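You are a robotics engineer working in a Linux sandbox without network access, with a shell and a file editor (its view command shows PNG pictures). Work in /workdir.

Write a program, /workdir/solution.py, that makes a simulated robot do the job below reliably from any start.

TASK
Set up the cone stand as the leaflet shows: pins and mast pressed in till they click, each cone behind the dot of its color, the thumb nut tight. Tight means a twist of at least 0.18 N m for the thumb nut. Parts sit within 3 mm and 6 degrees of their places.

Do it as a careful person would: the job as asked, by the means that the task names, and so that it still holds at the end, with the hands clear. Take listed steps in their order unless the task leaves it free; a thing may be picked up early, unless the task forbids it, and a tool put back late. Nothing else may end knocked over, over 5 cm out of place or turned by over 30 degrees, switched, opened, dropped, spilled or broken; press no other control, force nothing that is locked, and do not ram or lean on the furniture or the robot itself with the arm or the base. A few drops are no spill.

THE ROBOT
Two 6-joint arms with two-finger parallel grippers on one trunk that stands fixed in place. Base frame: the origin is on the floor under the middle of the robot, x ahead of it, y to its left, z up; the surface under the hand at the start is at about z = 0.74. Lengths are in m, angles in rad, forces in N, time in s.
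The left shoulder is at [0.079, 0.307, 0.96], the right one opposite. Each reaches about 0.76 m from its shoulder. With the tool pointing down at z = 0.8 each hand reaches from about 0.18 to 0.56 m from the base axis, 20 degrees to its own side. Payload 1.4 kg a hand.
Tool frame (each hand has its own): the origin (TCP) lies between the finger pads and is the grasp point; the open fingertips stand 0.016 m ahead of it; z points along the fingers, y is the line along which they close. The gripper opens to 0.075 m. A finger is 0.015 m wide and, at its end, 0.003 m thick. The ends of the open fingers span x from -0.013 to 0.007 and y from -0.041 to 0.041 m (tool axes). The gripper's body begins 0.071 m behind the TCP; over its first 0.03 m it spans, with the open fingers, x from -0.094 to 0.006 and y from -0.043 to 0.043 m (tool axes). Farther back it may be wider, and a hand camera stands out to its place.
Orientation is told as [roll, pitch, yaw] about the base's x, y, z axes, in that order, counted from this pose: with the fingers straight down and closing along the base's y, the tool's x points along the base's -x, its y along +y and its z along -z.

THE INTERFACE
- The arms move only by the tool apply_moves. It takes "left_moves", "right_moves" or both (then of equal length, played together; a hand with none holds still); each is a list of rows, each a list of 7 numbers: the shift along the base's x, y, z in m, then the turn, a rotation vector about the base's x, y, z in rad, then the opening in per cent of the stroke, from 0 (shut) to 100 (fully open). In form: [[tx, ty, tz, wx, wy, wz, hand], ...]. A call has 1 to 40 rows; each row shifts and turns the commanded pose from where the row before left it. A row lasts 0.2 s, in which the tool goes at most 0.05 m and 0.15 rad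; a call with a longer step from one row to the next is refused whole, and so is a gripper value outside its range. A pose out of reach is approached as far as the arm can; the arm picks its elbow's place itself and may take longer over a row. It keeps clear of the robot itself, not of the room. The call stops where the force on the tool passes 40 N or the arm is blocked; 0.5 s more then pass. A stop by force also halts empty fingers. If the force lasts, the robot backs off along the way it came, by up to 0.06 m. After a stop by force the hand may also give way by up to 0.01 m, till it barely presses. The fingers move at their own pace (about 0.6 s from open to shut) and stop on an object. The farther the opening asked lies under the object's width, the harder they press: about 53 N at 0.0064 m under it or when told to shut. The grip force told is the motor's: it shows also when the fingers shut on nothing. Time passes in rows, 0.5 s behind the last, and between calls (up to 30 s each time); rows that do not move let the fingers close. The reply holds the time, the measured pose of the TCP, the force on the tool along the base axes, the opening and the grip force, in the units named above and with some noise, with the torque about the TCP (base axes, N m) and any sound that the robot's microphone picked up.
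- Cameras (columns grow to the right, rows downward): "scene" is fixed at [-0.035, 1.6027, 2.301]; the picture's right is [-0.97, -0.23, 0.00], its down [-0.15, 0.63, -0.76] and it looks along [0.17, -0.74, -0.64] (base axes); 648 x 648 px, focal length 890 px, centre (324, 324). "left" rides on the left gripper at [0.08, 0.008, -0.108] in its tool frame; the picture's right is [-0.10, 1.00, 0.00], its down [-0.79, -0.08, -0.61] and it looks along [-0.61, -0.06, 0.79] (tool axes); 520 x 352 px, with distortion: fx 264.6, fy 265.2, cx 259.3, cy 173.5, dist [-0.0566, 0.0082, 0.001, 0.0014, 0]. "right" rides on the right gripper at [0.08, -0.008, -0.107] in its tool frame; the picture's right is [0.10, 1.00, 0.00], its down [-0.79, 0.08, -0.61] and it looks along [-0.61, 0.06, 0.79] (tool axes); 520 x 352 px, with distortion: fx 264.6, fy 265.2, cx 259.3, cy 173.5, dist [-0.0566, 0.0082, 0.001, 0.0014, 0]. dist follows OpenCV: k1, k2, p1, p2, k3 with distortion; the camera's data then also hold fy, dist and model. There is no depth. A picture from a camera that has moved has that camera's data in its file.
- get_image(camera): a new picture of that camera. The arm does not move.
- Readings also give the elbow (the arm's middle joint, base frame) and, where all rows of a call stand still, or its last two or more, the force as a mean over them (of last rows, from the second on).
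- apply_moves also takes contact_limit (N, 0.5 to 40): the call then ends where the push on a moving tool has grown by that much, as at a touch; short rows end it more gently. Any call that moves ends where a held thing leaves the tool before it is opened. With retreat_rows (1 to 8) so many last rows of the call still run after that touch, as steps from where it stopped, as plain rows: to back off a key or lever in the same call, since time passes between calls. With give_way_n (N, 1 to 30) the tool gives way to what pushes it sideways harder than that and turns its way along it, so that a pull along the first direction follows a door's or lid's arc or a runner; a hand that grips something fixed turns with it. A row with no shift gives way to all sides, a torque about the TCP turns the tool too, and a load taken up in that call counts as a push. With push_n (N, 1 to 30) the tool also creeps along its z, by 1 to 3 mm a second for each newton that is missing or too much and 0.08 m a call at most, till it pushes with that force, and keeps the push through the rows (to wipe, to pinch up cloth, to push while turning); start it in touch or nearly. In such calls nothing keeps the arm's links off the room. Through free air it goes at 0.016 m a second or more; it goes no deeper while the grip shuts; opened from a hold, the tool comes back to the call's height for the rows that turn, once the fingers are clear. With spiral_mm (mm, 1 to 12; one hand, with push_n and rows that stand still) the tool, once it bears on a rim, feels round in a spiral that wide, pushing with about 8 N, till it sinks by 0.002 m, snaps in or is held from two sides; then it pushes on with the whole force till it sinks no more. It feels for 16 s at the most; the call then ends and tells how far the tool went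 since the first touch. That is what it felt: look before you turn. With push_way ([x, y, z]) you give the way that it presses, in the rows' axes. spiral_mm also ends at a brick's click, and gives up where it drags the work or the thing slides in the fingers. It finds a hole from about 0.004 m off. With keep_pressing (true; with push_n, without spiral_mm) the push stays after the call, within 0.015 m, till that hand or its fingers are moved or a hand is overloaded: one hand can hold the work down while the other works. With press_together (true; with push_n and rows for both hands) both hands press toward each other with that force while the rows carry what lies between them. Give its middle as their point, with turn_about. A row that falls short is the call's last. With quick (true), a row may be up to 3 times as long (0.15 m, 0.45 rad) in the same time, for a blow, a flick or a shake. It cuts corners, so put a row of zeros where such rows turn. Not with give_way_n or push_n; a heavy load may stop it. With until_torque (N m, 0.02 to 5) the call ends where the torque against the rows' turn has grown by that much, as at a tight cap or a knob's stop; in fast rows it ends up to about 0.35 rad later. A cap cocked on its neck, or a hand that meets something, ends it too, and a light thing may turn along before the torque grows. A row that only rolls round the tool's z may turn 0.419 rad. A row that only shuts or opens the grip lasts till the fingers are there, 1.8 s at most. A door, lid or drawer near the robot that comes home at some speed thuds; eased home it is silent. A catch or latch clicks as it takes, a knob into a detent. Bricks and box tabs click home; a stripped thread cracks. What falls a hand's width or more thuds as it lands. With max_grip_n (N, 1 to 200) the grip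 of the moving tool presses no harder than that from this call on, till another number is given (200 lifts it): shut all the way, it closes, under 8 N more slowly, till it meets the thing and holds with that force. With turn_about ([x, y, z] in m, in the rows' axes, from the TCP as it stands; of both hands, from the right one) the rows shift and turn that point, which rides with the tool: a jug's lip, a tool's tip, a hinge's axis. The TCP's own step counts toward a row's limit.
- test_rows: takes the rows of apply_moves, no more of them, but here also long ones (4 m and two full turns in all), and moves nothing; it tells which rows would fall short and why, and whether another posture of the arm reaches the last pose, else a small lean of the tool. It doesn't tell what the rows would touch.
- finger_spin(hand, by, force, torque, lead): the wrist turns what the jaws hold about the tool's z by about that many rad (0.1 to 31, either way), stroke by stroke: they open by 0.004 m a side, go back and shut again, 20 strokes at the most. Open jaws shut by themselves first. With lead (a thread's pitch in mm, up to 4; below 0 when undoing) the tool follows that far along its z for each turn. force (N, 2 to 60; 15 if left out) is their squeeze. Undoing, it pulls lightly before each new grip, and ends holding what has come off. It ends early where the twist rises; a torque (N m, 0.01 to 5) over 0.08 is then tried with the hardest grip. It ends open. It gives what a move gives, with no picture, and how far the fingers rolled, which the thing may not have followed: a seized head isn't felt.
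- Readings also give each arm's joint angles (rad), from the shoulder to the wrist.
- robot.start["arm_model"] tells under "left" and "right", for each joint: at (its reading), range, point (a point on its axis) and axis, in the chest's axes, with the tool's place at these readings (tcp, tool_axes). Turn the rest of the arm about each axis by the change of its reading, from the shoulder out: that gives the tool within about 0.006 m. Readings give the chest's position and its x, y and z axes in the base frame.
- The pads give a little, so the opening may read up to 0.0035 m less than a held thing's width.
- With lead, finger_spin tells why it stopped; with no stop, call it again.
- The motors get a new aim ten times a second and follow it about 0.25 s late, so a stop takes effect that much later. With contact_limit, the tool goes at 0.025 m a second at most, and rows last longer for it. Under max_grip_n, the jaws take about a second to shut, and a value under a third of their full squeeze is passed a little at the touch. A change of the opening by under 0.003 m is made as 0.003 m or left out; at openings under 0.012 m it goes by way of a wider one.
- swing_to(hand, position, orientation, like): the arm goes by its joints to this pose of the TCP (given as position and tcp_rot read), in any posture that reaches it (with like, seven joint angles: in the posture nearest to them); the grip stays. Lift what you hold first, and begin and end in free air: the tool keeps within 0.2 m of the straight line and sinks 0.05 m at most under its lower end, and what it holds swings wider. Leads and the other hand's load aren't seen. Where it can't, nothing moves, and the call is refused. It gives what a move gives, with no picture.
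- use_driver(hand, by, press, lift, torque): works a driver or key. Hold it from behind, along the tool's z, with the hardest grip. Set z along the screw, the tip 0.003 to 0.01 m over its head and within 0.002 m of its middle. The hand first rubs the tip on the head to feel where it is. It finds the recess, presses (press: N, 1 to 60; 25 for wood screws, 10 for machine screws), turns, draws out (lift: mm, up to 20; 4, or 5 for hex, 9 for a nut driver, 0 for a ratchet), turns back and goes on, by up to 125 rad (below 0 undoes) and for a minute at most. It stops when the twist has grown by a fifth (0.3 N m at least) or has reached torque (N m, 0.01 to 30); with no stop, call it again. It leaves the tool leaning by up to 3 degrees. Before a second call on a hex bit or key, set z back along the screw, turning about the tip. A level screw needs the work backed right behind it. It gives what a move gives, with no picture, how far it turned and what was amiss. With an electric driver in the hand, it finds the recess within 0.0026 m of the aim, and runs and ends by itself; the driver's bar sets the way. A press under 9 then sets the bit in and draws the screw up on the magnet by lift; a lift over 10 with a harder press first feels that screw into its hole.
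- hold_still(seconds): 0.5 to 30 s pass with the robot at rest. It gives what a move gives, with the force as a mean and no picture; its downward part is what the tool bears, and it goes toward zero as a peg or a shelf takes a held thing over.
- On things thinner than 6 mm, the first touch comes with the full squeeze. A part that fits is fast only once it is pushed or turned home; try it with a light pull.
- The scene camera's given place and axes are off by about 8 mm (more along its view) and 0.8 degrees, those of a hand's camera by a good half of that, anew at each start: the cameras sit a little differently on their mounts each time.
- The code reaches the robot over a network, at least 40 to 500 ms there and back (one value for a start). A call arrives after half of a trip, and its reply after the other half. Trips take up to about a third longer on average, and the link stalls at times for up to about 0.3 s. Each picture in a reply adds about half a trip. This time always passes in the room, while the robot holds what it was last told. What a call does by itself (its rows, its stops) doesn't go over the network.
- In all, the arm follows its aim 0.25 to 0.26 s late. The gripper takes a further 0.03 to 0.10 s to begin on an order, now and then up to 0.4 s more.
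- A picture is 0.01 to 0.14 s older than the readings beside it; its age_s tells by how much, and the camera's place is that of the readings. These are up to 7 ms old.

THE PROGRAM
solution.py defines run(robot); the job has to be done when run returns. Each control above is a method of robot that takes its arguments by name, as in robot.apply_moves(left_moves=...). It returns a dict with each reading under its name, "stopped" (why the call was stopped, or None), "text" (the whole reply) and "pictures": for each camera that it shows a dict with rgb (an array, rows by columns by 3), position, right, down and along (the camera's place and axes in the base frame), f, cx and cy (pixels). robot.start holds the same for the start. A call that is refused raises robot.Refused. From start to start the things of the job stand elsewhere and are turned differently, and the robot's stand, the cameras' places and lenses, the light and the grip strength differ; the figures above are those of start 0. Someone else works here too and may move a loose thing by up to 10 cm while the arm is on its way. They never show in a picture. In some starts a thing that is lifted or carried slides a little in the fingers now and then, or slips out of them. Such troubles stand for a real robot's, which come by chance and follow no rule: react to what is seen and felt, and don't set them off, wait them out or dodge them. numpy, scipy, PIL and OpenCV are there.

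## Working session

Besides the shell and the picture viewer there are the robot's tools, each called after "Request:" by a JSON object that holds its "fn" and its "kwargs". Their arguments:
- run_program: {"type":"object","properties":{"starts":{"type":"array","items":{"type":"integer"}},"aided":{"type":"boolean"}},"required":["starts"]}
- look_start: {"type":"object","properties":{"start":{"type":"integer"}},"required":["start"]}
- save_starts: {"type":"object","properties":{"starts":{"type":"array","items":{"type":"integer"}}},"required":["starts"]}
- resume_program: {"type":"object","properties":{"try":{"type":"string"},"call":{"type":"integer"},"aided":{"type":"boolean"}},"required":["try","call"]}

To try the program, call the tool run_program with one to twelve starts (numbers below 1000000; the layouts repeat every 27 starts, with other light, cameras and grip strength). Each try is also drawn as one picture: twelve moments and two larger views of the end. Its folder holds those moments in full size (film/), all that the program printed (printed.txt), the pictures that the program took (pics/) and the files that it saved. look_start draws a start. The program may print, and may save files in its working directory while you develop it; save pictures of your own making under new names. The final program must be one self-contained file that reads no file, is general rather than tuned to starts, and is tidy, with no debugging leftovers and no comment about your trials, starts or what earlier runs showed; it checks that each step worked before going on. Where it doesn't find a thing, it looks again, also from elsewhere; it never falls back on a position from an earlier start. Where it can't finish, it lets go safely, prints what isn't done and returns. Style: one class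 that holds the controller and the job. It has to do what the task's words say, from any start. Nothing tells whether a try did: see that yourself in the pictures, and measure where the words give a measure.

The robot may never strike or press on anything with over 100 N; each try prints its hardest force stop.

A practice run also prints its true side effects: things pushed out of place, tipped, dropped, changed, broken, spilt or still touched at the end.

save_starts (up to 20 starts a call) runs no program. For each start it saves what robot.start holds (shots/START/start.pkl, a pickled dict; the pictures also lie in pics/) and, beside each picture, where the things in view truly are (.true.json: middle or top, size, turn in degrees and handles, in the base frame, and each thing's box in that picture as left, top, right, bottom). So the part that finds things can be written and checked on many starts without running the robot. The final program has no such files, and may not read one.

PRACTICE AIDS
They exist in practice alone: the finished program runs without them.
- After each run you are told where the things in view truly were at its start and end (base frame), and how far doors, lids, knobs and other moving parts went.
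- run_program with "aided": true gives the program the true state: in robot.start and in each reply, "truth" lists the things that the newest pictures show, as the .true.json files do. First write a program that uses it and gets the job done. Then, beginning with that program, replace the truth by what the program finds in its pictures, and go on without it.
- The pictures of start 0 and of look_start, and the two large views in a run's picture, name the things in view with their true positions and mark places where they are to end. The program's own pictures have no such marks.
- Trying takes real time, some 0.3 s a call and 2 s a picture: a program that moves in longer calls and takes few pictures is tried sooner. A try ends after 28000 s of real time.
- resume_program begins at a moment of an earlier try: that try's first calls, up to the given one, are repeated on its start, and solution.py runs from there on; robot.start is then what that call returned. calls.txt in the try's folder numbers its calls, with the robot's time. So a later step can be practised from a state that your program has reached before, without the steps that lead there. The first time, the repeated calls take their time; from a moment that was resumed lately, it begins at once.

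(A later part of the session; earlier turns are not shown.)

View /workdir/v/a.png

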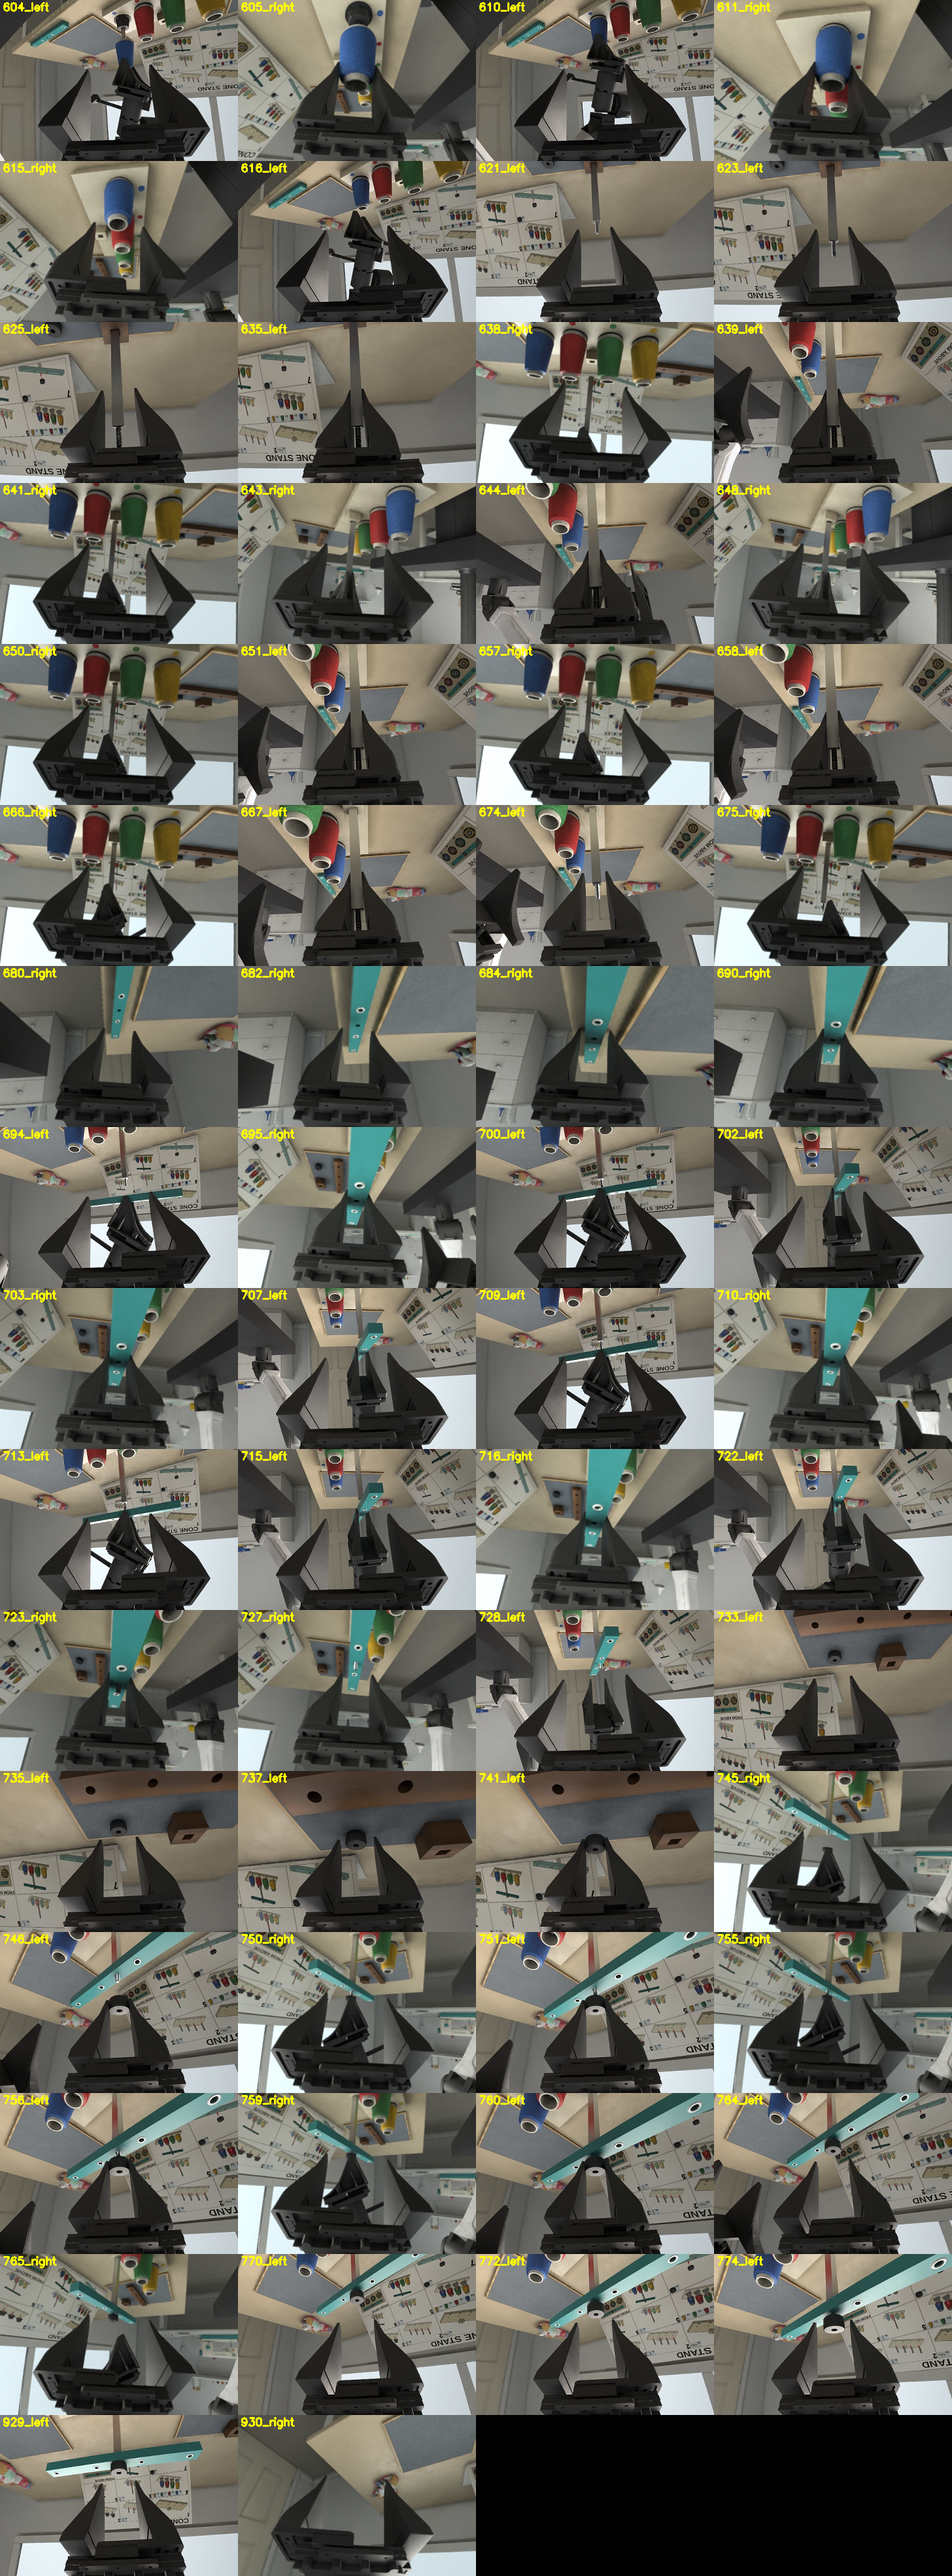

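```bash
cd /workdir; cat runs/052_start494/printed.txt; grep -n -i "left the tool\|thud" runs/052_start494/calls.txt | head; cmp solution.py runs/052_start494/solution.py && echo same; python3 -m py_compile solution.py && echo ok
```

```text
Trouble: the bar has left the fingers.
Trouble: the bar is not found.
Trouble: the bar is not found.
Trouble: the bar is not found.
Trouble: the bar is not found.
Trouble: the bar is not found.
Trouble: the bar is not found.
Trouble: the bar is not found.
Trouble: the bar is not found.
Trouble: the bar is not found.
Trouble: the bar is not found.
Trouble: the bar is not found.
Giving up: a step keeps failing.
Not fitted: bar, nut
same
ok
```

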